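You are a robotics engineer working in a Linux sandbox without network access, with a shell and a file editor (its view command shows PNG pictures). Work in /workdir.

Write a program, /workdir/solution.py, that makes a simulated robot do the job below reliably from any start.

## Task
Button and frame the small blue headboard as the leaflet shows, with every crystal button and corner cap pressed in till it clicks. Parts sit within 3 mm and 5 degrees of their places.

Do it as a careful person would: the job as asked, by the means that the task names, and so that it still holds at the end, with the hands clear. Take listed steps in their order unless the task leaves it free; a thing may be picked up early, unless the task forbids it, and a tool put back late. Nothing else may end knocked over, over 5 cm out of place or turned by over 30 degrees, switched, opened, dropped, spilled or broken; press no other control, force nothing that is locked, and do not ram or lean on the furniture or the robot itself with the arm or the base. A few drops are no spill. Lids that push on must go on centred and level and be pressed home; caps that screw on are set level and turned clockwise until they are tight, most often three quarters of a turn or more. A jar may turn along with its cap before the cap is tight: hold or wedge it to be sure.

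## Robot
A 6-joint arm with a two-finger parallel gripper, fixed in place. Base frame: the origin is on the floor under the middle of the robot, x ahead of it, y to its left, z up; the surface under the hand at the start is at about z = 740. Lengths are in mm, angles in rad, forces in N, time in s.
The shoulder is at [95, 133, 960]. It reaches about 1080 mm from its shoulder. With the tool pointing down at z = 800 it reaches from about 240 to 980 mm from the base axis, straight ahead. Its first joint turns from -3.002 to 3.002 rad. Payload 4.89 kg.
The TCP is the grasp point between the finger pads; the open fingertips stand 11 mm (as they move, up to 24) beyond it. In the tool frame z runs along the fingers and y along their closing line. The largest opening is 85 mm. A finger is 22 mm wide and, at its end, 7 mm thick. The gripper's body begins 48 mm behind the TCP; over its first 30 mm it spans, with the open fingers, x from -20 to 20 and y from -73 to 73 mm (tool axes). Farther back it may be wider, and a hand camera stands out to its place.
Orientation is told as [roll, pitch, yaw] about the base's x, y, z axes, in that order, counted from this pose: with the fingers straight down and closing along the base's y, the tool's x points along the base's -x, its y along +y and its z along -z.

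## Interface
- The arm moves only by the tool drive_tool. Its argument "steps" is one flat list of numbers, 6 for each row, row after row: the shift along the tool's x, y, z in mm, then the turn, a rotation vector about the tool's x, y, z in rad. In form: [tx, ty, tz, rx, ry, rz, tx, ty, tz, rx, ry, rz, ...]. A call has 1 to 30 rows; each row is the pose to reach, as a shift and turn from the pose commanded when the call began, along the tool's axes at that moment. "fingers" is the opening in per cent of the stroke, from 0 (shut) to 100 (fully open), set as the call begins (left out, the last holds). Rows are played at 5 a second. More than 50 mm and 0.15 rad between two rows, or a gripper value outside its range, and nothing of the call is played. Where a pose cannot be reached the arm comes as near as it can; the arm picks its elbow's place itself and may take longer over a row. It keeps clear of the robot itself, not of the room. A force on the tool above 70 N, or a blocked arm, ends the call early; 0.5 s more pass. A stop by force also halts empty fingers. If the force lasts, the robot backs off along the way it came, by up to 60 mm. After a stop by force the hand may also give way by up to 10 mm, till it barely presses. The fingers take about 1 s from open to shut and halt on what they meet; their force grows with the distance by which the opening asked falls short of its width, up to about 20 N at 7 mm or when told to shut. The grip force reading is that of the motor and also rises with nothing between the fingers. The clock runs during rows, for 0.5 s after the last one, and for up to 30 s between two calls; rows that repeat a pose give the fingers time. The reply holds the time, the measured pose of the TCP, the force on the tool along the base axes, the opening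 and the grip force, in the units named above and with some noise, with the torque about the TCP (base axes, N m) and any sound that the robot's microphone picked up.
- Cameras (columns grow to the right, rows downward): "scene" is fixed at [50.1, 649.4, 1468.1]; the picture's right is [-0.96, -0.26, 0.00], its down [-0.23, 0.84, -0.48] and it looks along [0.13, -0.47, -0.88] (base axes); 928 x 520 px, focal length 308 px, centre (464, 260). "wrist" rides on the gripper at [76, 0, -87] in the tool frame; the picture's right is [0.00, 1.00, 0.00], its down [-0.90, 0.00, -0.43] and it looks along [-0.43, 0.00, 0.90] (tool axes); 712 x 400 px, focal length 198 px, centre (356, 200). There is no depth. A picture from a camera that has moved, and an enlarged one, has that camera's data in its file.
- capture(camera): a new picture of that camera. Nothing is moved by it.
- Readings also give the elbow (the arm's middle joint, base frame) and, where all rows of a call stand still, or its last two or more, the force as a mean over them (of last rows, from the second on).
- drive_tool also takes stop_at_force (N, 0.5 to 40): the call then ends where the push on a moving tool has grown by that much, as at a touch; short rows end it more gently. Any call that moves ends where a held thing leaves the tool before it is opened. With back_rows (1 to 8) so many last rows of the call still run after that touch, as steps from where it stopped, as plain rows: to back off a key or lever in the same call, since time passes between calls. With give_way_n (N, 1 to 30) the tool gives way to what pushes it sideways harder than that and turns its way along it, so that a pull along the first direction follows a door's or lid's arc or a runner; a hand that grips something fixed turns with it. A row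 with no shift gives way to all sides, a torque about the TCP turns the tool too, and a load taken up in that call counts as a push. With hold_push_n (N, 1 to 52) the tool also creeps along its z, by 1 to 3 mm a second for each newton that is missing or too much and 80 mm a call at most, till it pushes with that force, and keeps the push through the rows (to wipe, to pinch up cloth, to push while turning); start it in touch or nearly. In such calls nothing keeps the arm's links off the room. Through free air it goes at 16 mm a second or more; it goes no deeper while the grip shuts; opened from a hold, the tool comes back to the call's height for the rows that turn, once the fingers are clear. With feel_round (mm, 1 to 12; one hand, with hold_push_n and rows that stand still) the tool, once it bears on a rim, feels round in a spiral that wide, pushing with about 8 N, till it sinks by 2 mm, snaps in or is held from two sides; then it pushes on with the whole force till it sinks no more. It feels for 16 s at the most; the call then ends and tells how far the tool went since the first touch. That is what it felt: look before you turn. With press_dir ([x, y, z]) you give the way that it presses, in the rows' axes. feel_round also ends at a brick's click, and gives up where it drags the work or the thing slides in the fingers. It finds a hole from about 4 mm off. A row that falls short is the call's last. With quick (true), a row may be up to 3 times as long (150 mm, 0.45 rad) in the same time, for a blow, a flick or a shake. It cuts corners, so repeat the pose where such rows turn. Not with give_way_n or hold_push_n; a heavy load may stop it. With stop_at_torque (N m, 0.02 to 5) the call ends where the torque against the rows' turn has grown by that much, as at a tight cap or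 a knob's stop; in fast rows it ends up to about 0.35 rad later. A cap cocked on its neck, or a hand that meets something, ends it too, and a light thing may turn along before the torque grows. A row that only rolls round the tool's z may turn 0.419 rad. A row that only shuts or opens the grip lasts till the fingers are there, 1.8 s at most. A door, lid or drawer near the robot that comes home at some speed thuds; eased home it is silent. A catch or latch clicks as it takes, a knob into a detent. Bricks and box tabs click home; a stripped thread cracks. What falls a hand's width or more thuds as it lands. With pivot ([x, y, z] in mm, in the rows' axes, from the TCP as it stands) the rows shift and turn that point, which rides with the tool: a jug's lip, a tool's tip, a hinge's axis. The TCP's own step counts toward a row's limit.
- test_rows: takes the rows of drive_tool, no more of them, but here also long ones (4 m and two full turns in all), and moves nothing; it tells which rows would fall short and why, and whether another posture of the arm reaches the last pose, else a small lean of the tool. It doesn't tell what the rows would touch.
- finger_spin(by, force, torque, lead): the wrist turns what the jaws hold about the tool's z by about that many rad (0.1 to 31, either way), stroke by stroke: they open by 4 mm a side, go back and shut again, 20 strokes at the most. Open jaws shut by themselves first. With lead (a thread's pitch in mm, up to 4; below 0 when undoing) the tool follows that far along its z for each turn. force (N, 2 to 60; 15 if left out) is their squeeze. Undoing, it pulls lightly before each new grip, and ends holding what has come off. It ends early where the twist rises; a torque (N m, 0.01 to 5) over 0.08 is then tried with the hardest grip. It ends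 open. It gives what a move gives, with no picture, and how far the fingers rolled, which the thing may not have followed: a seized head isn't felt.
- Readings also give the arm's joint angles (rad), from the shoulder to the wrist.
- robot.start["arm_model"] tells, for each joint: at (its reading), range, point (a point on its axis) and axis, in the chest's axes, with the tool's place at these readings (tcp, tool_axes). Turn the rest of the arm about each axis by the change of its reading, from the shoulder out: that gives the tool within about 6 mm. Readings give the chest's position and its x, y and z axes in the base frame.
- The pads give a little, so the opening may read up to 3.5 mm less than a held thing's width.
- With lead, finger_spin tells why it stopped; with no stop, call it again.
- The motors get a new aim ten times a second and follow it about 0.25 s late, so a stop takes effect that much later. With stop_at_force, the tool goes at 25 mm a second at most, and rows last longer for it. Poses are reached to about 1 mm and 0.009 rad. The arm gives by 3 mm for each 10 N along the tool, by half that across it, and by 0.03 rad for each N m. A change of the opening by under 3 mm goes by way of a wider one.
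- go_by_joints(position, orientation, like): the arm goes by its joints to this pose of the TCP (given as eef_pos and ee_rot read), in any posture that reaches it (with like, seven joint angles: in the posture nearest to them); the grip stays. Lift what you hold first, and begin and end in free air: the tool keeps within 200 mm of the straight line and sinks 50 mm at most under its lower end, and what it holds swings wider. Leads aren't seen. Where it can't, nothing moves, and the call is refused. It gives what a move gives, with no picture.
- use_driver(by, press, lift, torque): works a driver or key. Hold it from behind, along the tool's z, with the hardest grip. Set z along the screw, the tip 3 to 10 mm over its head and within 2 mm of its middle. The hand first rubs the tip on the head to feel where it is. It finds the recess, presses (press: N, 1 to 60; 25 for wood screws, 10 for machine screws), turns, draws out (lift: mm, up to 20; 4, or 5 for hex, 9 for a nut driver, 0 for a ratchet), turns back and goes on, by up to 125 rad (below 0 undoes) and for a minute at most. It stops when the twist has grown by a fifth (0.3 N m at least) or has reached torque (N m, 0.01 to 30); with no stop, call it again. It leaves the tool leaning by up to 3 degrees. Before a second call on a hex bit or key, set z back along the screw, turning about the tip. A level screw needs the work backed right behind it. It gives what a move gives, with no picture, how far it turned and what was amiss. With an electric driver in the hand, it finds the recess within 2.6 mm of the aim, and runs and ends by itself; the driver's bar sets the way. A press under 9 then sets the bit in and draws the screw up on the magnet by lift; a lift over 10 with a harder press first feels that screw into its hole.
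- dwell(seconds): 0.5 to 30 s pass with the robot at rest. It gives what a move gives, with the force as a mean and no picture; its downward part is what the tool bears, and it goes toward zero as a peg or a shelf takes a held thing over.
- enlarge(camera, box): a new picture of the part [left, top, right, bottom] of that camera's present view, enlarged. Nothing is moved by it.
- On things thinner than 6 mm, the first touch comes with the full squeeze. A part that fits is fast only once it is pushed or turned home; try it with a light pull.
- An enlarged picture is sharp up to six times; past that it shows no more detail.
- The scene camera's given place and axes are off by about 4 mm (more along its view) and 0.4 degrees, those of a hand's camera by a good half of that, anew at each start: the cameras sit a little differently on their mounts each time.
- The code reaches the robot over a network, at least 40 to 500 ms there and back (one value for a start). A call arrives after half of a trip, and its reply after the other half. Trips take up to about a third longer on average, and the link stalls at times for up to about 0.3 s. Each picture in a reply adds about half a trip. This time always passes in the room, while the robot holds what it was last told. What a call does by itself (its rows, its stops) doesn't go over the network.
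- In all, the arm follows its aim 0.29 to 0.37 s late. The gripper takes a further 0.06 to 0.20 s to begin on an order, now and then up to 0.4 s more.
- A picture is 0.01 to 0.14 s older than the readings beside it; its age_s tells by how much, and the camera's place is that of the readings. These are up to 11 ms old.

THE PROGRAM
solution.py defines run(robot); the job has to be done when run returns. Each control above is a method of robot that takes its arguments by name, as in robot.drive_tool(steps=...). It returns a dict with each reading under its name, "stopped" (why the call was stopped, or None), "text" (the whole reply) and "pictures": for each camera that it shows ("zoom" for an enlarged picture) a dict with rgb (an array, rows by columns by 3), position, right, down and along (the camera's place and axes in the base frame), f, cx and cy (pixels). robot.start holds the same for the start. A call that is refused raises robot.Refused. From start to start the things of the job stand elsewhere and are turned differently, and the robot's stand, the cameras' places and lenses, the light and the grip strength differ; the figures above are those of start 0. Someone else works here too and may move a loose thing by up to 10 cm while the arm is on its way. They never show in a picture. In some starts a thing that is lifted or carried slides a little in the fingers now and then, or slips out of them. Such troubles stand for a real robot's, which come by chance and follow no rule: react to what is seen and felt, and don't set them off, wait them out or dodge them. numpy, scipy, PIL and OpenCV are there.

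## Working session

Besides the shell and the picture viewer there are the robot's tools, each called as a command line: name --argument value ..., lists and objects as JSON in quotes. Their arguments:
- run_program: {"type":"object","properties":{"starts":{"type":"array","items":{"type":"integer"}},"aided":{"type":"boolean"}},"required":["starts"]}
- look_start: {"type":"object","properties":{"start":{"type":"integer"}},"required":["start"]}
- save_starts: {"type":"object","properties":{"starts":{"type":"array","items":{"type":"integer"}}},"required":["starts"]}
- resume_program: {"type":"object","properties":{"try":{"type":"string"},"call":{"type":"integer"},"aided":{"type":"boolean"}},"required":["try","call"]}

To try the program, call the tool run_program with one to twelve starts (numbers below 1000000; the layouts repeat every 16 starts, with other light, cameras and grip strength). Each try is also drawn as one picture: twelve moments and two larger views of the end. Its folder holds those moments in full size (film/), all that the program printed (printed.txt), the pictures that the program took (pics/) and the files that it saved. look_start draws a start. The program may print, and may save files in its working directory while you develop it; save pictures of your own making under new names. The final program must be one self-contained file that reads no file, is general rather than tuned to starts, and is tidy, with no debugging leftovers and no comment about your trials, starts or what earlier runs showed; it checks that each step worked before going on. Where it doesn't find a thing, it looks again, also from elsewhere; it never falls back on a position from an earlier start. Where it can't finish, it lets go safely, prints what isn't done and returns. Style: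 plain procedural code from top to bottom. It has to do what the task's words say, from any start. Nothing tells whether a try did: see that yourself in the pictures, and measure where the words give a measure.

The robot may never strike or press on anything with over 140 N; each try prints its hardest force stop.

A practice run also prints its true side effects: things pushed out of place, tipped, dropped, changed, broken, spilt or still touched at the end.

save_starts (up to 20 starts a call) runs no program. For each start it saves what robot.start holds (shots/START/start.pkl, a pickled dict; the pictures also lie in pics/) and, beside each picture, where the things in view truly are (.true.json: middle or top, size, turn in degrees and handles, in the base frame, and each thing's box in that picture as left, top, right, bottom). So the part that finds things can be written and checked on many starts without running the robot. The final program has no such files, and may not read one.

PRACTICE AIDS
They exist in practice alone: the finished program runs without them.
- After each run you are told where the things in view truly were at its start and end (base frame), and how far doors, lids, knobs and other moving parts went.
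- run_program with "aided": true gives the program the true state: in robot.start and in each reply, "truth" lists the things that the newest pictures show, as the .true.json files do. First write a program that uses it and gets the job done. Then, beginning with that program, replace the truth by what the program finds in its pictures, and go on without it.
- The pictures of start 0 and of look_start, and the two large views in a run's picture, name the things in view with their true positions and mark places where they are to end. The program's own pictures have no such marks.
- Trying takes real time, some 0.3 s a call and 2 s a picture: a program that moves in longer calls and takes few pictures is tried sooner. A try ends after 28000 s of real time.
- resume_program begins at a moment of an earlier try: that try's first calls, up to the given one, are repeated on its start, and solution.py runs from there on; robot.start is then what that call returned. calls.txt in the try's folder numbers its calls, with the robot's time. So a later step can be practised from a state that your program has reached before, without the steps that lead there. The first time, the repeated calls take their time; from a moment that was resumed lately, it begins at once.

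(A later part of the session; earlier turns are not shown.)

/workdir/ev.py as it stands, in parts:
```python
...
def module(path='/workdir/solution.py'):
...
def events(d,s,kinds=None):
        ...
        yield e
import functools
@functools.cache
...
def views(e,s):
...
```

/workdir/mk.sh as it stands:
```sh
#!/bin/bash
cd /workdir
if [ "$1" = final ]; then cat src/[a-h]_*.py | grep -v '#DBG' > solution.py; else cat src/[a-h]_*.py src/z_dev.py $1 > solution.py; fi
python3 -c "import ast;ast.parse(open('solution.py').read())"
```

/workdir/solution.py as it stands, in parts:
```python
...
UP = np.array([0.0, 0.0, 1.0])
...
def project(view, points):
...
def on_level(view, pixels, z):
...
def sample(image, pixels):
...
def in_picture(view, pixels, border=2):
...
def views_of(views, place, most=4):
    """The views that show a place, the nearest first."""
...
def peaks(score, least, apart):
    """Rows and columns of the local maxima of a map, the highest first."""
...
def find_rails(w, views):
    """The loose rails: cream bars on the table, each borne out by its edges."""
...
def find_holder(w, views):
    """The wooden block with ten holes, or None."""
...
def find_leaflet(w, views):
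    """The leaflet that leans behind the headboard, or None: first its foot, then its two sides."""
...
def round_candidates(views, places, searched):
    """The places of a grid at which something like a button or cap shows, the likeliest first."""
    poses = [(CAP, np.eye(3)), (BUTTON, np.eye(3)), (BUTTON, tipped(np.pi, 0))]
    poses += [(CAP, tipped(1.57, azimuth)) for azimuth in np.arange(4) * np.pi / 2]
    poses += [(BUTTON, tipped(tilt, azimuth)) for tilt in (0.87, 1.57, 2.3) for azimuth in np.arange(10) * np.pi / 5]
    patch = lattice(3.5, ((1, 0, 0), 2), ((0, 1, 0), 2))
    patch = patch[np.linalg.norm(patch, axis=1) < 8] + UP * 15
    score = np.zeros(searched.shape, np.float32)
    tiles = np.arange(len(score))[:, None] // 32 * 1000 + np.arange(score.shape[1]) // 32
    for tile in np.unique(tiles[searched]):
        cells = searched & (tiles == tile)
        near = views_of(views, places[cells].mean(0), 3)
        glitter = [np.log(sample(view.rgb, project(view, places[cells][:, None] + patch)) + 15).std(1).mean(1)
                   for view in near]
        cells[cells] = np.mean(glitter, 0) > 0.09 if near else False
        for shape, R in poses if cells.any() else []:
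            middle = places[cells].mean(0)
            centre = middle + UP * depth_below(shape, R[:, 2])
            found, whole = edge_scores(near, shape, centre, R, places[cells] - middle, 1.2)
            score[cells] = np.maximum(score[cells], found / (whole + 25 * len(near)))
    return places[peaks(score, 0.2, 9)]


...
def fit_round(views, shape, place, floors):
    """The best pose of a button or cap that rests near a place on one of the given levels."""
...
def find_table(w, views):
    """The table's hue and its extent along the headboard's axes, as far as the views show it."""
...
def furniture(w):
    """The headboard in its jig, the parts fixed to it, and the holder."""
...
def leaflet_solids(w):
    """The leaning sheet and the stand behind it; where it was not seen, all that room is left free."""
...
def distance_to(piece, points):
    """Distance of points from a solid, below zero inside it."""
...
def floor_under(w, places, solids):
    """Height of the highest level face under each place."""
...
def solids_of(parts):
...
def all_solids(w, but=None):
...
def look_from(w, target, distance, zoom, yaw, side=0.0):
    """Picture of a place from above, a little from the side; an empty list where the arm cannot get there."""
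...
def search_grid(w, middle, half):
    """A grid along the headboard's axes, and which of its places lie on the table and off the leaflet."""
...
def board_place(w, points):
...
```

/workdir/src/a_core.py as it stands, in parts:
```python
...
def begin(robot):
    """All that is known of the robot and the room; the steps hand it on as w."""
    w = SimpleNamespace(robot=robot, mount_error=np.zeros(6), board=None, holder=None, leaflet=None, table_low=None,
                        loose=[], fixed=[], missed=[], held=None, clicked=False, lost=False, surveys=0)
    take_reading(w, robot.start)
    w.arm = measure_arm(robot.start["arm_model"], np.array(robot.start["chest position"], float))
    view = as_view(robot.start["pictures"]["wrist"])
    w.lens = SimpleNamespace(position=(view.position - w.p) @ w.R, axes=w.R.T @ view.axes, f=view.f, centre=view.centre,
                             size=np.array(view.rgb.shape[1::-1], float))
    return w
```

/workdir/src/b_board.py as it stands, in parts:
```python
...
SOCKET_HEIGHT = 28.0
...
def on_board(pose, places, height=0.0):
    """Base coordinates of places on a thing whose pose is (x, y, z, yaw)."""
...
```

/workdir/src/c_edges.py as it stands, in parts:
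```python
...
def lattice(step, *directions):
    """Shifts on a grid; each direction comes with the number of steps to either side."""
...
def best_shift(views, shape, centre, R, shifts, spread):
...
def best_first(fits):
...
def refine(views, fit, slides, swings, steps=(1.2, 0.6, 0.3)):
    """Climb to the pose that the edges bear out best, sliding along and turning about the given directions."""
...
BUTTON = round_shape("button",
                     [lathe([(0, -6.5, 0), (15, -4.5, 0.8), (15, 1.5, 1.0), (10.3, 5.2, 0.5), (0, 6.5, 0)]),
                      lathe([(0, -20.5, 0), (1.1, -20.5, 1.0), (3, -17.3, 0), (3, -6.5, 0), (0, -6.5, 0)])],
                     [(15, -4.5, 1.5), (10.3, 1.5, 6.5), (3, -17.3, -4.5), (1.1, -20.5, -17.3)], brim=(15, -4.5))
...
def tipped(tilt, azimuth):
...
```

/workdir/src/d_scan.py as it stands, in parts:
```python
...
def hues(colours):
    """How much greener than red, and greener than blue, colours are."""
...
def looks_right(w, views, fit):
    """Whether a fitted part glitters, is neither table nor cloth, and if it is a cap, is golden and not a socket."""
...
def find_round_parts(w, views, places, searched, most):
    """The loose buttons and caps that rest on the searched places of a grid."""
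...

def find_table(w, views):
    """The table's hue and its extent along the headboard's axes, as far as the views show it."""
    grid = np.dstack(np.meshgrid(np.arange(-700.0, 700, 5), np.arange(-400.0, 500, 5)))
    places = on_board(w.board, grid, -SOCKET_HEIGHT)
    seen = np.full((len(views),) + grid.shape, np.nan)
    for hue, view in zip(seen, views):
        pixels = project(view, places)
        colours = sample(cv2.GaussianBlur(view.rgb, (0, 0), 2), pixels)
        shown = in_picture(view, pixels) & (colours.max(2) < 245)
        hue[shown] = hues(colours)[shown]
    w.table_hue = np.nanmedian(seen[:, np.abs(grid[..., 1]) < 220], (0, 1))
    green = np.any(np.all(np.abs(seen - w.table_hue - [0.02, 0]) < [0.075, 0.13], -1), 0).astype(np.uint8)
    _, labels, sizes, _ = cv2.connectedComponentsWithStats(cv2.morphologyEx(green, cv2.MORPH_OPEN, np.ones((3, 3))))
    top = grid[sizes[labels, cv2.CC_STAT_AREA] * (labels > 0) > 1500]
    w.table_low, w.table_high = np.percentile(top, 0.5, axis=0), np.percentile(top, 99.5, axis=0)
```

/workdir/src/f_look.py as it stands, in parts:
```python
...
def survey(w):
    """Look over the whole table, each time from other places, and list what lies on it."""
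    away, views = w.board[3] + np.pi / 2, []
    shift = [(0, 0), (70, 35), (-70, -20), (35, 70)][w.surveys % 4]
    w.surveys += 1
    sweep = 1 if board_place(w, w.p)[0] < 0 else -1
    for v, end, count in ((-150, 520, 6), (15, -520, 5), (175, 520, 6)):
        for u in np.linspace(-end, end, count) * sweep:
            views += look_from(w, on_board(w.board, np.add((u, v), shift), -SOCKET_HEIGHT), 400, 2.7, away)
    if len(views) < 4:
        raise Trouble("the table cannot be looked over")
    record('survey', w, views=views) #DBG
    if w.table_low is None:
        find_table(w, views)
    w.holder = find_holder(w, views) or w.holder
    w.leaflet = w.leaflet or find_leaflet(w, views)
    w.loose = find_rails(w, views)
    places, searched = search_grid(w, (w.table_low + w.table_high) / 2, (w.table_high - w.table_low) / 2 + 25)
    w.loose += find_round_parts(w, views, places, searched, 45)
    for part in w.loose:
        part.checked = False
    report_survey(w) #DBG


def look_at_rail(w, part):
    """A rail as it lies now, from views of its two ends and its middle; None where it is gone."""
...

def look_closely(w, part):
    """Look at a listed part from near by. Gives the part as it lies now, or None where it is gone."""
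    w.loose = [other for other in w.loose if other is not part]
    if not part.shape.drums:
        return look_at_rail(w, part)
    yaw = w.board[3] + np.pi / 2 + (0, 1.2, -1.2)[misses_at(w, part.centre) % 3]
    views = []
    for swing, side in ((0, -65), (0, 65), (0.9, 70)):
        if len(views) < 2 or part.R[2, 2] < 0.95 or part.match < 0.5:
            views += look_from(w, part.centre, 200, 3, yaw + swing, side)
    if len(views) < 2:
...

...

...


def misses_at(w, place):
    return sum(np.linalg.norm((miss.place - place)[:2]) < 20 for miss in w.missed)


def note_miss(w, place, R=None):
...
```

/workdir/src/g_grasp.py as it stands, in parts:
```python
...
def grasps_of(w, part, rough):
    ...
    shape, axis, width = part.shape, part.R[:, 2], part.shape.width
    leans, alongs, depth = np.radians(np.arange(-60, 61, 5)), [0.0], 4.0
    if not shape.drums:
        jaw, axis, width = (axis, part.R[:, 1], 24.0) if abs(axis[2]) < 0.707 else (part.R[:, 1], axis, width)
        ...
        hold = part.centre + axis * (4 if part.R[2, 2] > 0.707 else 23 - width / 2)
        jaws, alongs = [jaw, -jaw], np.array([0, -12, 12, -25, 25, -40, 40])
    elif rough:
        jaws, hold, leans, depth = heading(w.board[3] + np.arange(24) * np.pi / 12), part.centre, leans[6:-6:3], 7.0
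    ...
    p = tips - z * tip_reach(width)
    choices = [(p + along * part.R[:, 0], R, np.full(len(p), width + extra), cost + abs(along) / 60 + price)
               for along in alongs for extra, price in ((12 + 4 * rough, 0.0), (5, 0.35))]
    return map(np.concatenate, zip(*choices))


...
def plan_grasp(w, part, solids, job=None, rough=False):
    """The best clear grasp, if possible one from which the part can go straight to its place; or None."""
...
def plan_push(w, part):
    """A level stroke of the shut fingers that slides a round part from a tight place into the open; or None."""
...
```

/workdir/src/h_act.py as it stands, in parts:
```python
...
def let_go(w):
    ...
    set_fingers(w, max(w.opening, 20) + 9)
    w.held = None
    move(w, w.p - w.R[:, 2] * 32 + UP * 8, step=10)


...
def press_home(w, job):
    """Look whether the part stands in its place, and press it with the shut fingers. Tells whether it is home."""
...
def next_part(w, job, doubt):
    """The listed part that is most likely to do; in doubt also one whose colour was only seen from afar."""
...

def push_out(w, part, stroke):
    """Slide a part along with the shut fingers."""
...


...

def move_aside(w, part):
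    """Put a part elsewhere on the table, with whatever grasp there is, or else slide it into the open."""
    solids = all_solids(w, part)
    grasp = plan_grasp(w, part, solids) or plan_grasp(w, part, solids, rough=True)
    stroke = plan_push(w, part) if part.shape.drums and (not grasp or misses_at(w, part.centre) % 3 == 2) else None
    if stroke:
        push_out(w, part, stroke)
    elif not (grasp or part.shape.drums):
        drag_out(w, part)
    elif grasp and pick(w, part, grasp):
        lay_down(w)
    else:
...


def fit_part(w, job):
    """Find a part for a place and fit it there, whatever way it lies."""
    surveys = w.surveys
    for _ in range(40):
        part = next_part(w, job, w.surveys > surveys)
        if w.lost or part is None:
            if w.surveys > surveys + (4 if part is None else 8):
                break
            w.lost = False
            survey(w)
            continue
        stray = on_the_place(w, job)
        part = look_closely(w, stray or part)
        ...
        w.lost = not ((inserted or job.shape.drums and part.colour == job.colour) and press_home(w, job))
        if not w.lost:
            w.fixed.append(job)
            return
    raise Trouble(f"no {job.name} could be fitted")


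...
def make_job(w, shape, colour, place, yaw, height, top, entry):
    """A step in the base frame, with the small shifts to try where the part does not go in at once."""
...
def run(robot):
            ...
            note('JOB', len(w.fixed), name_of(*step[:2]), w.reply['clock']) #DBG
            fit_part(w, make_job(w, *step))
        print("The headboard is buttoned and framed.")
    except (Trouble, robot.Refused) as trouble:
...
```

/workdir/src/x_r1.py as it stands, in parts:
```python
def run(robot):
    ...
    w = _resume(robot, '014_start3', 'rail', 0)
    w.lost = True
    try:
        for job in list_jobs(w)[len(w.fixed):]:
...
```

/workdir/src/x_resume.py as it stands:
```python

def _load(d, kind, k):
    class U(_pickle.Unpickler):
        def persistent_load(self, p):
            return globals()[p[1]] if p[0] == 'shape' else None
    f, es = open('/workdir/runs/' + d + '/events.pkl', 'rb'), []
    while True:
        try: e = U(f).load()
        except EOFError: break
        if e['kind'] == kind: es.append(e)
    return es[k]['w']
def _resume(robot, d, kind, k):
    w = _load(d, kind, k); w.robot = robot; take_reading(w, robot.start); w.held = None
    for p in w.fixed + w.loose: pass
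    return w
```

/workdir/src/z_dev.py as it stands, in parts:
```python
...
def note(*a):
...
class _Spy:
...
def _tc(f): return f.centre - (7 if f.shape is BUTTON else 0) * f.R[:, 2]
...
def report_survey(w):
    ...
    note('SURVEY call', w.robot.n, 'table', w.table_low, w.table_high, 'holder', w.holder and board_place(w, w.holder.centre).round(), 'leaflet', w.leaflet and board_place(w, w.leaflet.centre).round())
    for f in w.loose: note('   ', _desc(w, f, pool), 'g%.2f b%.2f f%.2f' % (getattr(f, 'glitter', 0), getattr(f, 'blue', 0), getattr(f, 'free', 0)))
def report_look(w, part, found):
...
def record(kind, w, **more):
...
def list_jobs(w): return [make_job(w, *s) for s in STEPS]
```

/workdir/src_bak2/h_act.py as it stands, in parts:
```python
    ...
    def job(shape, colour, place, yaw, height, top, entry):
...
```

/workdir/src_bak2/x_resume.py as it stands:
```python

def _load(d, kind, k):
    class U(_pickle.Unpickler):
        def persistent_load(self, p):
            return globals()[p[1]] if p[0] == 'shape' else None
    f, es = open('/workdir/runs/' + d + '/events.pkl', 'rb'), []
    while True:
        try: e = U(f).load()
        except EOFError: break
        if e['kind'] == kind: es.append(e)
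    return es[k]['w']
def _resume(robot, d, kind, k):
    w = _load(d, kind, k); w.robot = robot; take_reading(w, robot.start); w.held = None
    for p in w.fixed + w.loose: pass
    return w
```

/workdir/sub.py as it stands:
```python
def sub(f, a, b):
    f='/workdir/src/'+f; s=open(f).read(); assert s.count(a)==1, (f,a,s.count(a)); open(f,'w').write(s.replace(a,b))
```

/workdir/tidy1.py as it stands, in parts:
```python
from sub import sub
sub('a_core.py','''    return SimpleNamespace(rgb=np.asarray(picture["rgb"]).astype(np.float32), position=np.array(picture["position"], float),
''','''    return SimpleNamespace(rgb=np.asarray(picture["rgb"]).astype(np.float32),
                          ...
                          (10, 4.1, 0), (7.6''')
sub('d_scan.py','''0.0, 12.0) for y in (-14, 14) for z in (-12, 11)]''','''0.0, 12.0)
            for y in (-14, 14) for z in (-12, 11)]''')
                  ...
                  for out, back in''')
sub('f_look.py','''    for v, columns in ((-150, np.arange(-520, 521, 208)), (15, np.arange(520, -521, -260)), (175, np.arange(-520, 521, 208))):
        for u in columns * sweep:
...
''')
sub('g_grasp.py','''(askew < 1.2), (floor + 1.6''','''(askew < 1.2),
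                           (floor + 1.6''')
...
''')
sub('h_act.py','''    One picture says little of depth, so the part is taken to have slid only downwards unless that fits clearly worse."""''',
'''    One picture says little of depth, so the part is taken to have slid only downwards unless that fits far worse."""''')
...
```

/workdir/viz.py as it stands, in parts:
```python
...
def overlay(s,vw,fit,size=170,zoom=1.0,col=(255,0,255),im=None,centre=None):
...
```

```bash
cd /workdir; cat > src/x_r4.py <<'EOF'
def run(robot):
    robot = _Spy(robot)
    w = _resume(robot, '022_start107', 'survey', 2)
    c = on_board(w.board, (-202, 50), 15 - SOCKET_HEIGHT)
    for k in range(3):
        part = SimpleNamespace(shape=BUTTON, centre=c, R=tipped(1.0, 0), match=0.2, colour=None, checked=False)
        look_closely(w, part); note_miss(w, c)
    print(' ' * 3000 + 'end')
EOF
./mk.sh "src/x_resume.py src/x_r4.py"
```

```text
(no output)
```

resume_program --try "022_start107" --call 510 --aided true

```text
start 107: the program ran to its end; ended at 1004 s after 18 calls; force stops 0; side effects: none; picture: runs/023_start107/film.png
truly, at the start (base frame, mm): long frame rail middle [822.0, 115.0, 752.0], turned 41.0 degrees; short frame rail middle [739.0, 216.0, 752.0], turned 45.0 degrees; long frame rail middle [928.0, 43.0, 752.0], turned 33.0 degrees; short frame rail middle [806.0, 195.0, 752.0], turned -134.0 degrees; clear crystal button middle [194.0, 562.0, 754.0], turned -99.0 degrees; clear crystal button middle [290.0, 815.0, 754.0], turned -178.0 degrees; clear crystal button middle [230.0, 648.0, 754.0], turned -67.0 degrees; clear crystal button middle [267.0, 555.0, 754.0], turned -172.0 degrees; clear crystal button middle [206.0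, 521.0, 754.0], turned -70.0 degrees; clear crystal button middle [483.0, 553.0, 750.0], turned -72.0 degrees; amber crystal button middle [143.0, 607.0, 754.0], turned -65.0 degrees; amber crystal button middle [505.0, 697.0, 754.0], turned -50.0 degrees; amber crystal button middle [584.0, 631.0, 754.0], turned -88.0 degrees; amber crystal button middle [340.0, 506.0, 754.0], turned -110.0 degrees; corner cap middle [247.0, 737.0, 748.0], turned 19.0 degrees; corner cap middle [315.0, 810.0, 748.0], turned 153.0 degrees
truly, at the end (base frame, mm): long frame rail middle [822.0, 115.0, 752.0], turned 41.0 degrees; short frame rail middle [739.0, 216.0, 752.0], turned 45.0 degrees; long frame rail middle [928.0, 43.0, 752.0], turned 33.0 degrees; short frame rail middle [806.0, 195.0, 752.0], turned -134.0 degrees; clear crystal button middle [676.0, 368.0, 768.0], turned -142.0 degrees; clear crystal button middle [240.0, 570.0, 754.0], turned 156.0 degrees; clear crystal button middle [472.0, 553.0, 755.0], turned -37.0 degrees; amber crystal button middle [628.0, 416.0, 768.0], turned 3.0 degrees; corner cap middle [247.0, 737.0, 748.0], turned 19.0 degrees; corner cap middle [315.0, 810.0, 748.0], turned 153.0 degrees; corner cap middle [296.0, 448.0, 748.0], turned -32.0 degrees; corner cap middle [272.0, 521.0, 748.0], turned 126.0 degrees; button block middle [384.0, 646.0, 755.0], turned -45.0 degrees; padded headboard panel middle [589.0, 377.0, 762.0], turned -45.0 degrees; leaflet middle [807.0, 595.0, 873.0], turned -45.0 degrees
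                                                                                                                                                                                                                                                                                                                                                                                                                                                                                                                                                                                                                                                                                                                                                                                                                                                                                                                                                                                                                                                                                                                                                                                                                                                                                                                                                                                                                                                                                                                                                                                                                                                                                                                                                                                                                                                                                                                                                                                                                                                                                                                                                                                                                                                                                                                                                                                                                                                                                                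                                                                                                end
```

```bash
cd /workdir; sed 's/  */ /g' runs/023_start107/printed.txt | cut -c1-200; sed -i 's/    if "014" in d or.*/    if os.path.basename(d)[:3] in OFFSETS: calls=[c-OFFSETS[os.path.basename(d)[:3]] for c in calls]/; s/^import functools/import functools\nOFFSETS={"014":450,"015":450,"016":450,"017":450,"023":510}/' ev.py; cat > q12.py <<'EOF'
import ev, viz, numpy as np, cv2
np.set_printoptions(precision=1,suppress=True)
s=ev.module(); rows=[]
for e in list(ev.events('runs/023_start107',s,['look'])):
    V=ev.views(e,s); w=e.w
    t=min(e.truth,key=lambda t:np.linalg.norm(np.array(t['centre'])-[472,553,755])); c=np.array(t['centre'])
    fits=[s.best_shift(V,s.BUTTON,c+7*R[:,2],R,s.lattice(0.7,((1,0,0),3),((0,1,0),3)),0.9) for R in [s.tipped(np.radians(t['tilt']),a) for a in np.arange(64)*np.pi/32]]
    f=s.best_first(fits)[0]; m0=f.match; f=s.refine(V,f,np.eye(3),f.R.T[:2],(0.9,0.5))
    print(e.n,t['tilt'],round(m0,2),round(f.match,2),(s._tc(f)-c),s.looks_right(w,V,f),f.glitter)
    rows.append(np.hstack([viz.overlay(s,v,f,220,1.3) for v in V]))
cv2.imwrite('o.png',np.vstack(rows)[...,::-1])
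EOF
python3 q12.py
```

```text
 look 6 [-202. 50.] clbut [-206 38] t89 m0.49 e[-0.2 0.9 0.4]
 look 12 [-202. 50.] clbut [-205 38] t89 m0.39 e[0.7 0.5 0.7]
 look 18 [-202. 50.] clbut [-207 38] t89 m0.39 e[-0.7 1.6 1.3]
 end
6 90 0.51 0.51 [-0.2  0.9  0.5] True 0.1968476
12 90 0.51 0.49 [-0.2  1.4  0.3] True 0.20676279
18 90 0.36 0.38 [-0.2  1.4  0.8] True 0.17611504
```

View /workdir/o.png

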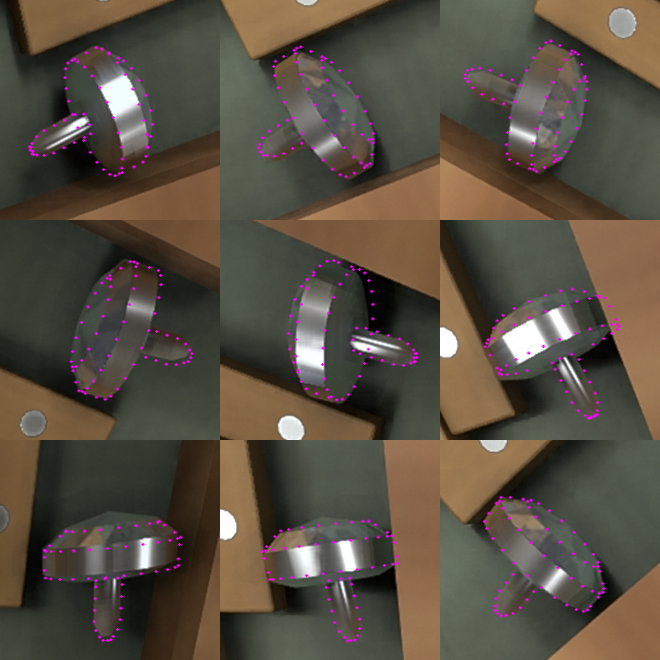

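```bash
cd /workdir; nproc; ./mk.sh; cp solution.py /tmp/sol_dev.py; cat > q13.py <<'EOF'
import ev, numpy as np, sys, time
np.set_printoptions(precision=1,suppress=True)
src=open('/tmp/sol_dev.py').read().replace('peaks(score, 0.2, 9)','peaks(score, 0.13, 9)').replace('    return places[peaks(score, 0.13, 9)]','    global SC; SC=score[peaks(score, 0.13, 9)]\n    return places[peaks(score, 0.13, 9)]')
open('/tmp/sol_q13.py','w').write(src)
s=ev.module('/tmp/sol_q13.py')
e=list(ev.events(sys.argv[1],s,['survey']))[int(sys.argv[2])]
V=ev.views(e,s); w=e.w; t0=time.process_time()
if w.table_low is None: s.find_table(w,V)
w.holder=s.find_holder(w,V) or w.holder; w.leaflet=w.leaflet or s.find_leaflet(w,V); s.note=lambda *a:None; w.loose=s.find_rails(w,V)
places,searched=s.search_grid(w,(w.table_low+w.table_high)/2,(w.table_high-w.table_low)/2+25)
solids=s.furniture(w)+s.solids_of(w.loose)
places=np.dstack([places[...,:2],s.floor_under(w,places,solids)])
C=s.round_candidates(V,places,searched); out=[]
T=np.array([t['centre'] for t in e.truth if 'crystal' in t['name'] or 'cap' in t['name']])
wedge=np.array([479,554,755.])
rank=[(i,round(float(s.SC[i]),2)) for i,c in enumerate(C) if np.linalg.norm((c-wedge)[:2])<25]
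for i,place in enumerate(C[:90]):
    near=s.views_of(V,place,3)
    if not near: continue
    floors=np.unique(s.floor_under(w,place+s.lattice(9,((1,0,0),1),((0,1,0),1)),solids).round())[:2]
    f=s.fit_round(near,s.BUTTON,place,floors)
    if min(s.distance_to(p,f.centre) for p in solids)<3 or not s.looks_right(w,near,f): continue
    out.append((f.match*f.glitter,i,s.board_place(w,f.centre).round(),round(f.match,2),round(float(f.glitter),2),np.linalg.norm((f.centre-wedge)[:2])<25))
print(e.n,'cands',len(C),'wedge rank',rank,'t',round(time.process_time()-t0),'n',len(out))
print('   ',' | '.join('%s#%d %s m%.2f g%.2f'%('*'*int(o[5]),o[1],o[2].astype(int),o[3],o[4]) for o in sorted(out,key=lambda o:-o[0])[:9]))
EOF
for k in 1 2 3 4 5 6; do python3 q13.py runs/022_start107 $k > /tmp/q13_$k.txt 2>&1 & if (( k % 3 == 0 )); then wait; fi; done; cat /tmp/q13_?.txt | sed 's/  */ /g'
```

```text
2
374 cands 148 wedge rank [(100, 0.17)] t 158 n 16
 #5 [68 53] m0.88 g0.21 | #2 [-330 -118] m0.57 g0.28 | #7 [-375 -166] m0.62 g0.21 | #6 [-263 -155] m0.44 g0.26 | #0 [-492 118] m0.46 g0.16 | #4 [-493 18] m0.37 g0.18 | #8 [-479 -136] m0.59 g0.08 | #67 [604 380] m0.24 g0.15 | #32 [ 602 -205] m0.15 g0.23
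510 cands 195 wedge rank [(65, 0.21), (91, 0.18)] t 156 n 16
 #0 [-262 -154] m0.60 g0.27 | #9 [-37 -2] m0.79 g0.18 | #3 [-499 117] m0.48 g0.26 | #2 [-495 17] m0.48 g0.24 | #1 [-326 -123] m0.49 g0.20 | #4 [-101 -1] m0.82 g0.11 | #55 [-338 -233] m0.28 g0.11 | #36 [ 594 -243] m0.39 g0.07 | #71 [-476 -232] m0.29 g0.09
556 cands 159 wedge rank [(31, 0.26), (135, 0.15)] t 152 n 18
 #12 [ 2 54] m0.85 g0.20 | #2 [-260 -156] m0.49 g0.26 | #0 [-501 115] m0.58 g0.20 | #1 [-330 -119] m0.47 g0.25 | #3 [-500 18] m0.49 g0.23 | #20 [-72 57] m0.51 g0.19 | *#31 [-209 51] m0.25 g0.17 | #76 [598 -59] m0.12 g0.33 | #79 [598 -53] m0.13 g0.25
596 cands 203 wedge rank [(42, 0.25), (65, 0.21)] t 158 n 24
 #10 [32 0] m0.82 g0.20 | #2 [-260 -155] m0.54 g0.28 | #1 [-1 53] m0.85 g0.17 | #4 [-331 -118] m0.49 g0.27 | #3 [-497 117] m0.47 g0.28 | #31 [-44 3] m0.37 g0.32 | #0 [-33 -1] m0.82 g0.13 | #5 [-493 17] m0.46 g0.22 | *#42 [-209 51] m0.24 g0.27
642 cands 161 wedge rank [(90, 0.18)] t 163 n 16
 #5 [68 53] m0.87 g0.20 | #2 [-330 -118] m0.56 g0.28 | #6 [-263 -154] m0.50 g0.28 | #10 [-71 56] m0.54 g0.25 | #0 [-496 117] m0.46 g0.24 | #4 [-494 17] m0.42 g0.21 | #65 [-594 -223] m0.27 g0.26 | #49 [603 378] m0.24 g0.17 | #22 [ 602 -184] m0.14 g0.25
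676 cands 208 wedge rank [(62, 0.21), (72, 0.2)] t 163 n 17
 #0 [-262 -154] m0.61 g0.28 | #11 [-36 -1] m0.88 g0.19 | #5 [-69 52] m0.81 g0.16 | #3 [-499 117] m0.48 g0.27 | #1 [-496 17] m0.48 g0.24 | #2 [-326 -123] m0.49 g0.21 | #18 [98 0] m0.52 g0.20 | #4 [-102 -1] m0.81 g0.10 | #81 [592 330] m0.25 g0.30
```

```bash
cd /workdir; cat > ed2.py <<'EOF'
from sub import sub
sub('d_scan.py','''def find_table(w, views):''','''def odd_places(w, views, places, searched):
    """Places on the open table that do not show its colour though no listed thing is there, the plainest first."""
    solids, places = furniture(w) + leaflet_solids(w) + solids_of(w.loose), places + UP * 12
    odd, count = np.zeros(searched.shape, np.float32), np.zeros(searched.shape, np.float32)
    for view in views:
        shown = searched & in_picture(view, project(view, places))
        if shown.any():
            pixels = project(view, places[shown])
            sights = on_level(view, pixels[:, None], w.table + np.arange(0.0, 48, 9)[:, None])
            open_table = np.min([distance_to(piece, sights).min(1) for piece in solids], 0) > 4
            colours = sample(cv2.GaussianBlur(view.rgb, (0, 0), 1.5), pixels)
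            odd[shown] += open_table & np.any(np.abs(hues(colours) - w.table_hue) > [0.07, 0.13], -1)
            count[shown] += open_table
    score = cv2.GaussianBlur(odd / np.maximum(count, 1), (0, 0), 3)
    w.odd_map = score #DBG
    return list(places[peaks(score, 0.2, 25)])


def find_table(w, views):''')
EOF
python3 ed2.py; ./mk.sh; cp solution.py /tmp/sol_dev.py; cat > q14.py <<'EOF'
import ev, numpy as np, sys, time, pickle, os, cv2
np.set_printoptions(precision=2,suppress=True)
s=ev.module('/tmp/sol_dev.py'); s.note=lambda *a:None
maps=[]
for a in sys.argv[2:]:
    d,k=a.split(':'); d='runs/'+d
    E=list(ev.events(d,s)) ; S=[i for i,e in enumerate(E) if e.kind=='survey']; e=E[S[int(k)]]
    V=ev.views(e,s); w=e.w
    nxt=E[S[int(k)]+1] if S[int(k)]+1<len(E) else None
    if nxt is None: continue
    w.loose=nxt.w.loose+([nxt.part] if nxt.kind in('look','rail') else []); w.holder=nxt.w.holder; w.leaflet=nxt.w.leaflet
    w.table_low,w.table_high,w.table_hue=nxt.w.table_low,nxt.w.table_high,nxt.w.table_hue
    places,searched=s.search_grid(w,(w.table_low+w.table_high)/2,(w.table_high-w.table_low)/2-20)
    t0=time.process_time(); P=s.odd_places(w,V,places,searched)
    sc=w.odd_map[s.peaks(w.odd_map,0.2,25)]
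    print(a,'t%d'%(time.process_time()-t0),len(P),' '.join('%s%.2f'%(s.board_place(w,p).round().astype(int),x) for p,x in zip(P[:6],sc)))
    maps.append(cv2.resize((w.odd_map[::-1]*255).astype(np.uint8),(460,230)))
while len(maps)%3: maps.append(maps[0]*0)
cv2.imwrite(sys.argv[1],np.vstack([np.hstack([np.pad(m,2,constant_values=200) for m in maps[i:i+3]]) for i in range(0,len(maps),3)]))
EOF
python3 q14.py o.png 022_start107:{1,2,3,4,5,6} | sed 's/  */ /g' & python3 q14.py o2.png 022_start1{05,08,09,10,11}:0 013_start{12,15,19,21}:0 | sed 's/  */ /g'; wait; python3 -c "
import cv2,numpy as np
cv2.imwrite('o.png',np.vstack([cv2.imread('o.png'),cv2.imread('o2.png')]))"
```

```text
022_start107:1 t10 3 [-205 48]0.56 [-250 340]0.33 [233 340]0.25
022_start107:2 t12 3 [-203 48]0.46 [245 300]0.33 [-248 288]0.22
022_start107:3 t10 3 [-202 50]0.53 [240 340]0.43 [-245 340]0.32
022_start107:4 t12 3 [-203 48]0.55 [240 320]0.35 [-232 310]0.29
022_start107:5 t10 3 [-205 45]0.52 [-250 340]0.33 [233 340]0.21
022_start107:6 t11 3 [-202 50]0.44 [247 302]0.33 [-248 288]0.22
022_start105:0 t14 3 [240 335]0.41 [-232 315]0.31 [-152 -162]0.31
022_start108:0 t12 2 [265 348]0.50 [-212 325]0.24
022_start109:0 t13 2 [328 317]0.44 [-172 305]0.27
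022_start110:0 t12 5 [-540 102]0.54 [290 325]0.46 [-532 -45]0.36 [-310 -177]0.21 [-462 -88]0.21
022_start111:0 t12 2 [232 320]0.47 [-258 325]0.36
013_start12:0 t14 19 [548 320]0.97 [575 275]0.97 [510 375]0.97 [422 247]0.73 [260 332]0.70 [440 207]0.69
013_start15:0 t10 2 [230 322]0.46 [-257 320]0.36
013_start19:0 t11 6 [ 230 -158]0.97 [ 232 -102]0.97 [235 -40]0.97 [237 10]0.97 [235 322]0.37 [-235 310]0.20
013_start21:0 t11 2 [-235 302]0.29 [232 320]0.28
```

View /workdir/o.png

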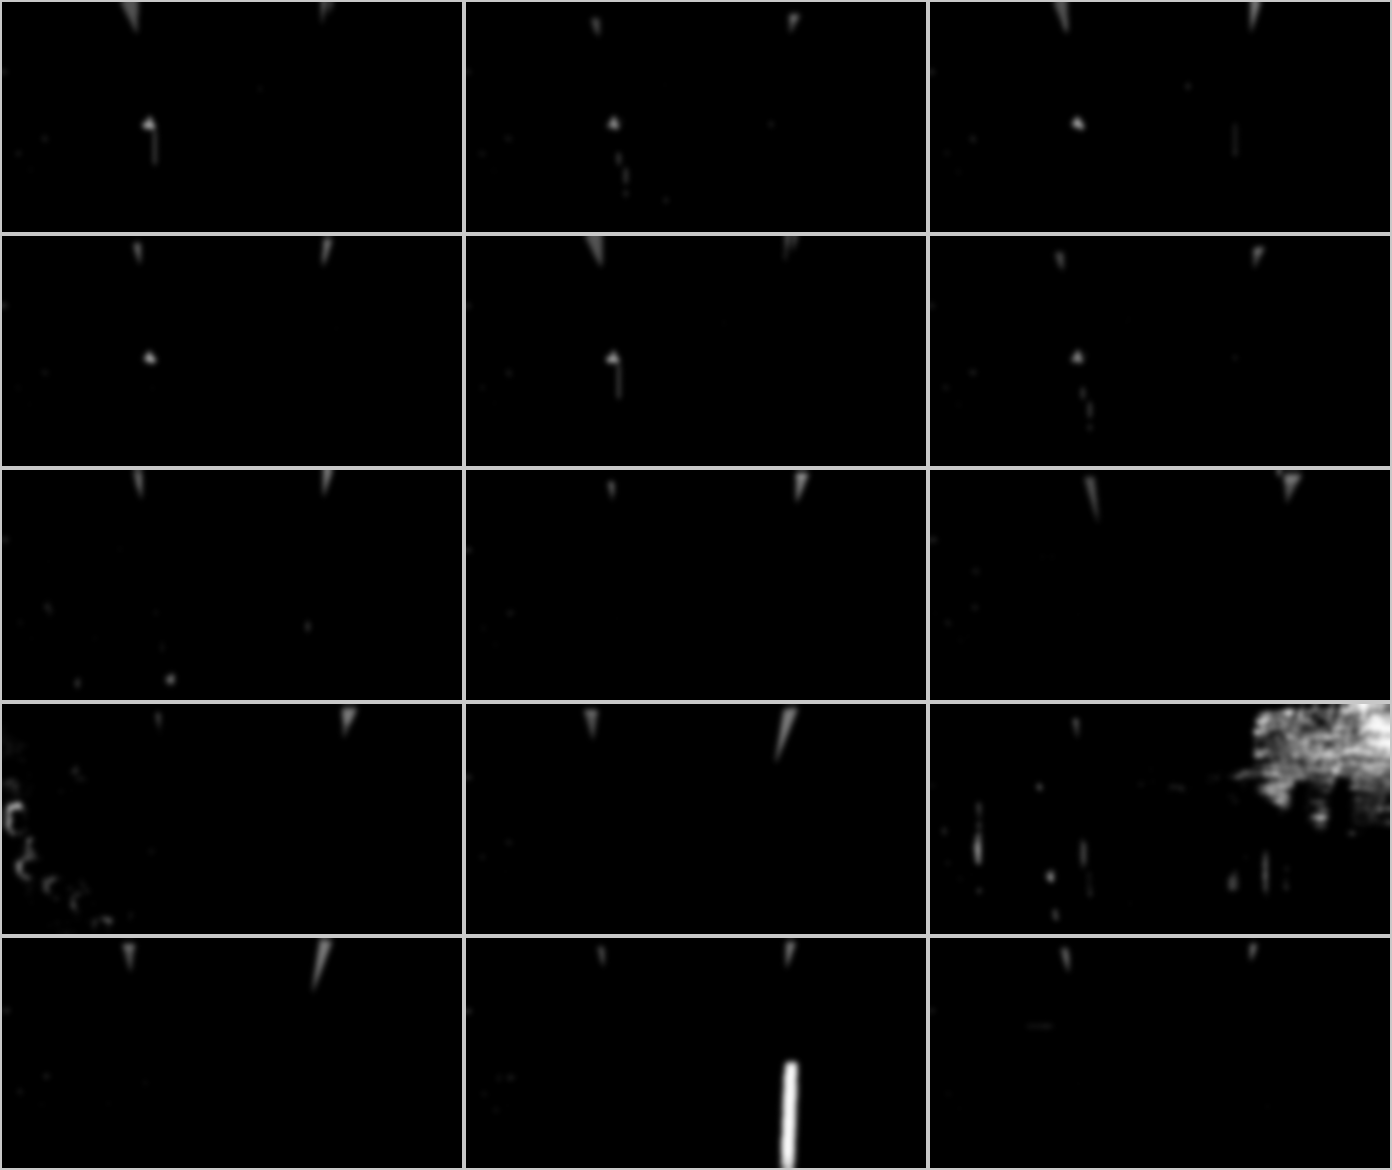

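```bash
cd /workdir; cat > ed3.py <<'EOF'
from sub import sub
sub('d_scan.py','''w.table + np.arange(0.0, 48, 9)[:, None])''','''w.table + np.r_[0:48:9, 120, 190, 255][:, None])''')
sub('d_scan.py','''    score = cv2.GaussianBlur(odd / np.maximum(count, 1), (0, 0), 3)
''','''    share = odd / np.maximum(count, 1)
    score = cv2.GaussianBlur(share, (0, 0), 3) - 2 * cv2.GaussianBlur(share, (0, 0), 16)
''')
sub('d_scan.py','''    return list(places[peaks(score, 0.2, 25)])''','''    return list(places[peaks(score, 0.13, 25)])''')
sub('d_scan.py','''    """Places on the open table that do not show its colour though no listed thing is there, the plainest first."""''',
'''    """Small spots of the open table that lack its colour though no listed thing is there, the plainest first."""''')
sub('a_core.py','''loose=[], fixed=[], missed=[], held=None, clicked=False, lost=False, surveys=0)''','''loose=[], fixed=[], missed=[], hints=[], held=None, clicked=False, lost=False, surveys=0)''')
sub('f_look.py','''    """Look over the whole table, each time from other places, and list what lies on it."""''',
'''    """Look over the whole table, each time from other places. List what lies on it, and where more may lie."""''')
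sub('f_look.py','''    places, searched = search_grid(w, (w.table_low + w.table_high) / 2, (w.table_high - w.table_low) / 2 + 25)
    w.loose += find_round_parts(w, views, places, searched, 45)
''','''    middle, half = (w.table_low + w.table_high) / 2, (w.table_high - w.table_low) / 2
    w.loose += find_round_parts(w, views, *search_grid(w, middle, half + 25), 45)
    w.hints = odd_places(w, views, *search_grid(w, middle, half - 20))[:6]
''')
s=open('src/f_look.py').read()
a=s.index('def look_closely(w, part):'); b=s.index('def misses_at(')
s=s[:a]+'''def look_around(w, place, count=3):
    """List anew the buttons and caps around a place, from so many views near by."""
    yaw = w.board[3] + np.pi / 2 + (0, 1.2, -1.2)[misses_at(w, place) % 3]
    views = []
    for swing, side in ((0, -65), (0, 65), (0.9, 70)):
        if len(views) < count:
            views += look_from(w, place, 200, 3, yaw + swing, side)
    if len(views) < 2:
        return []
    record('look', w, part=SimpleNamespace(centre=place), views=views) #DBG
    places, searched = search_grid(w, board_place(w, place), (50, 50))
    searched &= np.linalg.norm((places - place)[..., :2], axis=-1) < 50
    found = find_round_parts(w, views, places, searched, 6)
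    for fit in found:
        fit.checked = True

    def seen_anew(other):
        return other.shape.drums and (np.linalg.norm((other.centre - place)[:2]) <= 44
                                      or any(np.linalg.norm(other.centre - fit.centre) <= 17 for fit in found))

    w.loose = [other for other in w.loose if not seen_anew(other)] + found
    report_look(w, SimpleNamespace(centre=place), found) #DBG
    return found


def look_closely(w, part):
    """Look at a listed part from near by. Gives the part as it lies now, or None where it is gone."""
    w.loose = [other for other in w.loose if other is not part]
    if not part.shape.drums:
        return look_at_rail(w, part)
    found = look_around(w, part.centre, 3 if part.R[2, 2] < 0.95 or part.match < 0.5 else 2)
    part_now = min([fit for fit in found if np.linalg.norm((fit.centre - part.centre)[:2]) < 30],
                   key=lambda fit: np.linalg.norm(fit.centre - part.centre), default=None)
    if part_now is None:
        note_miss(w, part.centre)
    return part_now


'''+s[b:]
open('src/f_look.py','w').write(s)
sub('g_grasp.py','''    leans, alongs, depth = np.radians(np.arange(-60, 61, 5)), [0.0], 4.0
''','''    leans, offsets, depth = np.radians(np.arange(-60, 61, 5)), [(0, 0)], 4.0
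''')
sub('g_grasp.py','''        jaws, alongs = [jaw, -jaw], np.array([0, -12, 12, -25, 25, -40, 40])
''','''        jaws, rises = [jaw, -jaw], (0, 5.5) if part.R[2, 2] > 0.707 else (0,)
        offsets = [(along, rise) for along in (0, -12, 12, -25, 25, -40, 40) for rise in rises]
''')
sub('g_grasp.py','''    choices = [(p + along * part.R[:, 0], R, np.full(len(p), width + extra), cost + abs(along) / 60 + price)
               for along in alongs for extra, price in ((12 + 4 * rough, 0.0), (5, 0.35))]
''','''    choices = [(p + along * part.R[:, 0] + rise * axis, R, np.full(len(p), width + extra),
                cost + abs(along) / 60 + rise / 4 + price)
               for along, rise in offsets for extra, price in ((12 + 4 * rough, 0.0), (5, 0.35))]
''')
sub('h_act.py','''def push_out(w, part, stroke):''','''def has_fallen_in(part, job):
    """Whether a loose part stands upright in the job's socket or on its dowels."""
    ends = [thing.centre + thing.R[:, 0] * np.array([[-1], [1]]) * (0 if job.shape.drums else job.shape.radius - 14)
            for thing in (part, job)]
    apart = np.linalg.norm((ends[0][:, None] - ends[1])[..., :2], axis=-1).min(1).max()
    return apart < 4 and part.R[2, 2] > 0.95 and ends[0][:, 2].max() < job.centre[2] + job.entry - 4


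def push_out(w, part, stroke):''')
sub('h_act.py','''    """Put a part elsewhere on the table, with whatever grasp there is, or else slide it into the open."""
    solids = all_solids(w, part)
    grasp = plan_grasp(w, part, solids) or plan_grasp(w, part, solids, rough=True)
    stroke = plan_push(w, part) if part.shape.drums and (not grasp or misses_at(w, part.centre) % 3 == 2) else None
    if stroke:
''','''    """Put a part elsewhere on the table; where there is no sure grasp, slide it into the open or grip it anyhow."""
    solids, misses = all_solids(w, part), misses_at(w, part.centre)
    grasp = plan_grasp(w, part, solids) or plan_grasp(w, part, solids, rough=True)
    slide = not grasp or grasp.rough != (misses % 3 == 2)
    stroke = plan_push(w, part) if part.shape.drums and slide else None
    if stroke:
''')
sub('h_act.py','''    surveys = w.surveys
    for _ in range(40):
        part = next_part(w, job, w.surveys > surveys)
        if w.lost or part is None:
''','''    surveys, w.clicked = w.surveys, False
    for _ in range(60):
        part = next_part(w, job, w.surveys > surveys)
        if part is None and not w.lost and w.hints and job.shape.drums:
            note(' hint') #DBG
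            look_around(w, w.hints.pop(0))
            continue
        if w.lost or part is None:
''')
sub('h_act.py','''            move_aside(w, part)
            continue
        grasp = plan_grasp(''','''            move_aside(w, part)
            continue
        if has_fallen_in(part, job) and misses_at(w, part.centre) % 2 == 0:
            note('  fallen in') #DBG
            w.loose = [other for other in w.loose if other is not part]
            if press_home(w, job):
                return
            note_miss(w, part.centre)
            w.loose.append(part)
            continue
        grasp = plan_grasp(''')
sub('h_act.py','''        if not w.lost:
            w.fixed.append(job)
            return
''','''        if not w.lost:
            return
''')
sub('h_act.py','''            fit_part(w, make_job(w, *step))
''','''            job = make_job(w, *step)
            fit_part(w, job)
            w.fixed.append(job)
''')
sub('z_dev.py','''    for f in w.loose: note(''','''    note('   hints', [board_place(w, p).round() for p in w.hints])
    for f in w.loose: note(''')
sub('x_r1.py','            fit_part(w, job)','            fit_part(w, job); w.fixed.append(job)')
sub('x_resume.py','w.held = None','w.held = None; w.hints = []')
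EOF
python3 ed3.py; ./mk.sh; cp solution.py /tmp/sol_dev.py; sed -i 's/0.2,25/0.13,25/' q14.py; python3 q14.py o.png 022_start107:{1,2,3,4,5,6} | sed 's/  */ /g' & python3 q14.py o2.png 022_start1{05,08,10}:0 013_start{12,19}:0 | sed 's/  */ /g'; wait; grep -A14 '^SURVEY' runs/022_start105/printed.txt | grep but | sed 's/  */ /g' | cut -c1-60
```

```text
022_start105:0 t20 3 [240 335]0.29 [-152 -162]0.28 [-232 312]0.22
022_start108:0 t17 2 [265 348]0.32 [-212 325]0.20
022_start110:0 t16 5 [-538 102]0.33 [290 323]0.30 [-532 -45]0.24 [-310 -177]0.17 [-462 -88]0.14
013_start12:0 t17 11 [403 85]0.38 [-275 -65]0.33 [-457 5]0.33 [257 332]0.23 [302 130]0.19 [183 -82]0.18
013_start19:0 t16 4 [237 27]0.53 [ 230 -170]0.36 [235 322]0.27 [-235 310]0.16
022_start107:1 t15 3 [-205 48]0.46 [233 340]0.18 [-247 322]0.16
022_start107:2 t17 3 [-203 48]0.40 [245 300]0.27 [-248 288]0.19
022_start107:3 t15 3 [-202 50]0.46 [240 340]0.29 [-245 340]0.18
022_start107:4 t17 3 [-203 48]0.48 [240 320]0.25 [-232 310]0.23
022_start107:5 t14 3 [-205 45]0.43 [-252 340]0.16 [233 340]0.14
022_start107:6 t14 3 [-202 50]0.38 [247 302]0.27 [-248 288]0.19
 ambut [-369 -172] t0 m0.76 e[-0.6 0.9 0. ] g0.18 b0.00 f0.0
 ambut [-184 -168] t0 m0.72 e[-1.2 1.2 0.5] g0.22 b0.00 f0.0
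 clbut [-433 -158] t0 m0.71 e[-0. 0.9 0.5] g0.21 b0.00 f0.00
 ambut [-392 -62] t0 m0.69 e[-0.8 0.6 0.5] g0.17 b0.00 f0.00
 ambut [-262 153] t0 m0.68 e[-0.7 1.1 0. ] g0.18 b0.00 f0.00
 ?but [-507 -31] t180 m0.66 e[-0.9 0.4 0.5] g0.23 b0.00 f0.0
```

```bash
cd /workdir; cat > src/x_r4.py <<'EOF'
def run(robot):
    robot = _Spy(robot)
    w = _resume(robot, '022_start107', 'survey', 2)
    w.lost = True
    try:
        for job in list_jobs(w)[9:10] * 2:
            note('JOB', len(w.fixed), job.name, w.reply['clock'])
            fit_part(w, job); w.fixed.append(job)
            w.loose = []; w.lost = True
            job.centre = list_jobs(w)[8].centre
    except Trouble as t: print(t)
    print(' ' * 3000 + 'end')
EOF
cat > src/x_r5.py <<'EOF'
def run(robot):
    robot = _Spy(robot)
    w = _resume(robot, '022_start110', 'rail', 1)
    w.lost = True
    try:
        for job in list_jobs(w)[len(w.fixed):13]:
            note('JOB', len(w.fixed), job.name, w.reply['clock'])
            fit_part(w, job); w.fixed.append(job)
    except Trouble as t: print(t)
    print(' ' * 3000 + 'end')
EOF
python3 - <<'EOF'
s=open('/workdir/src/x_r4.py').read()
s=s.replace("list_jobs(w)[9:10] * 2","list_jobs(w)[9:10]").replace("            w.loose = []; w.lost = True\n            job.centre = list_jobs(w)[8].centre\n","")
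s=s.replace("    w.lost = True\n","    survey(w)\n    w.loose = [p for p in w.loose if p.shape is not BUTTON]\n")
open('/workdir/src/x_r4.py','w').write(s)
EOF
./mk.sh "src/x_resume.py src/x_r4.py"
```

```text
(no output)
```

resume_program --try "022_start107" --call 510 --aided true

```text
start 107: the program ran to its end; ended at 1174 s after 98 calls; force stops 0; side effects: none; picture: runs/024_start107/film.png
truly, at the start (base frame, mm): long frame rail middle [822.0, 115.0, 752.0], turned 41.0 degrees; short frame rail middle [739.0, 216.0, 752.0], turned 45.0 degrees; long frame rail middle [928.0, 43.0, 752.0], turned 33.0 degrees; short frame rail middle [806.0, 195.0, 752.0], turned -134.0 degrees; clear crystal button middle [194.0, 562.0, 754.0], turned -99.0 degrees; clear crystal button middle [290.0, 815.0, 754.0], turned -178.0 degrees; clear crystal button middle [230.0, 648.0, 754.0], turned -67.0 degrees; clear crystal button middle [267.0, 555.0, 754.0], turned -172.0 degrees; clear crystal button middle [206.0, 521.0, 754.0], turned -70.0 degrees; clear crystal button middle [483.0, 553.0, 750.0], turned -72.0 degrees; amber crystal button middle [143.0, 607.0, 754.0], turned -65.0 degrees; amber crystal button middle [505.0, 697.0, 754.0], turned -50.0 degrees; amber crystal button middle [584.0, 631.0, 754.0], turned -88.0 degrees; amber crystal button middle [340.0, 506.0, 754.0], turned -110.0 degrees; corner cap middle [247.0, 737.0, 748.0], turned 19.0 degrees; corner cap middle [315.0, 810.0, 748.0], turned 153.0 degrees
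truly, at the end (base frame, mm): long frame rail middle [822.0, 115.0, 752.0], turned 41.0 degrees; short frame rail middle [739.0, 216.0, 752.0], turned 45.0 degrees; long frame rail middle [928.0, 43.0, 752.0], turned 33.0 degrees; short frame rail middle [806.0, 195.0, 752.0], turned -134.0 degrees; clear crystal button middle [676.0, 368.0, 768.0], turned -142.0 degrees; clear crystal button middle [661.0, 305.0, 768.0], turned 136.0 degrees; clear crystal button middle [579.0, 464.0, 768.0], turned -97.0 degrees; clear crystal button middle [509.0, 449.0, 778.0], turned 48.0 degrees; clear crystal button middle [240.0, 570.0, 754.0], turned 156.0 degrees; clear crystal button middle [502.0, 386.0, 768.0], turned 118.0 degrees; amber crystal button middle [613.0, 353.0, 768.0], turned -115.0 degrees; amber crystal button middle [550.0, 338.0, 768.0], turned -84.0 degrees; amber crystal button middle [628.0, 416.0, 768.0], turned 3.0 degrees; amber crystal button middle [565.0, 401.0, 768.0], turned -125.0 degrees; corner cap middle [247.0, 737.0, 748.0], turned 19.0 degrees; corner cap middle [315.0, 810.0, 748.0], turned 153.0 degrees
                                                                                                                                                                                                                                                                                                                                                                                                                                                                                                                                                                                                                                                                                                                                                                                                                                                                                                                                                                                                                                                                                                                                                                                                                                                                                       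                                                                                                                                                                                                                                                                                                                                                                                                                                                                                                                                                                                                                                                                                                                                                                                                                                                                                                                                                                                                                                                                                                                                                                                                                                                                                                         end
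```

```bash
cd /workdir; grep -v ' bar ' runs/024_start107/printed.txt | sed 's/  */ /g' | grep -vE '^ (lon|sho|cap) ' | cut -c1-130; ./mk.sh "src/x_resume.py src/x_r5.py"
```

```text
SURVEY call 34 table [-590. -230.] [595. 360.] holder [-335. 48.] leaflet [ 1. 213.]
 hints [array([-205., 43.]), array([240., 340.]), array([-242., 322.])]
 ?but [-385 -107] t180 m0.57 e[-1.5 0.2 -2. ] g0.25 b0.00 f0.00
JOB 9 clear button 999.0
 hint
 look 40 [-205. 43.] clbut [-206 38] t89 m0.52 e[-0.4 1.1 0.2]
 look 46 [-206. 38.] clbut [-206 38] t89 m0.53 e[-0.3 1.1 0.3]
 grasp None
 push [-206. 5.] [-206. 143.] [ 0.1 0.2 -0.1] False
 pushed [-0.7 0. -0.3] False
 look 62 [-206. 167.] clbut [-185 114] t52 m0.69 e[-0.3 0. 0.1]
 look 68 [-185. 114.] clbut [-185 114] t50 m0.53 e[-0.9 0.3 -0.8]
 grasp ('direct', 'lean 20 T 30 open 42 room 4.3')
 hover 0.69 [0.2 0.3 0.1]
 down [0.2 0.1 0. ] [ 0.7 0.3 -0.6] False
 grip 29.5 [-0.3 -0.1 -0.6]
 hold? 0.64 0.71
 hold 83 0.64 [0.4 1.2 0.6] [0. 0. 0.] [-69 -57] t0 m0.64 e[-1.2 1.1 -0.1]
 insert (0, 0) height 5.1 stop 4.0 [2.8 1.8 0.6] False False lean 30.0
 seated 0.7 [-0.2 -0. 3.7]
 press 14 height -0.1 [0.1 0. 1.5] True True
 end
```

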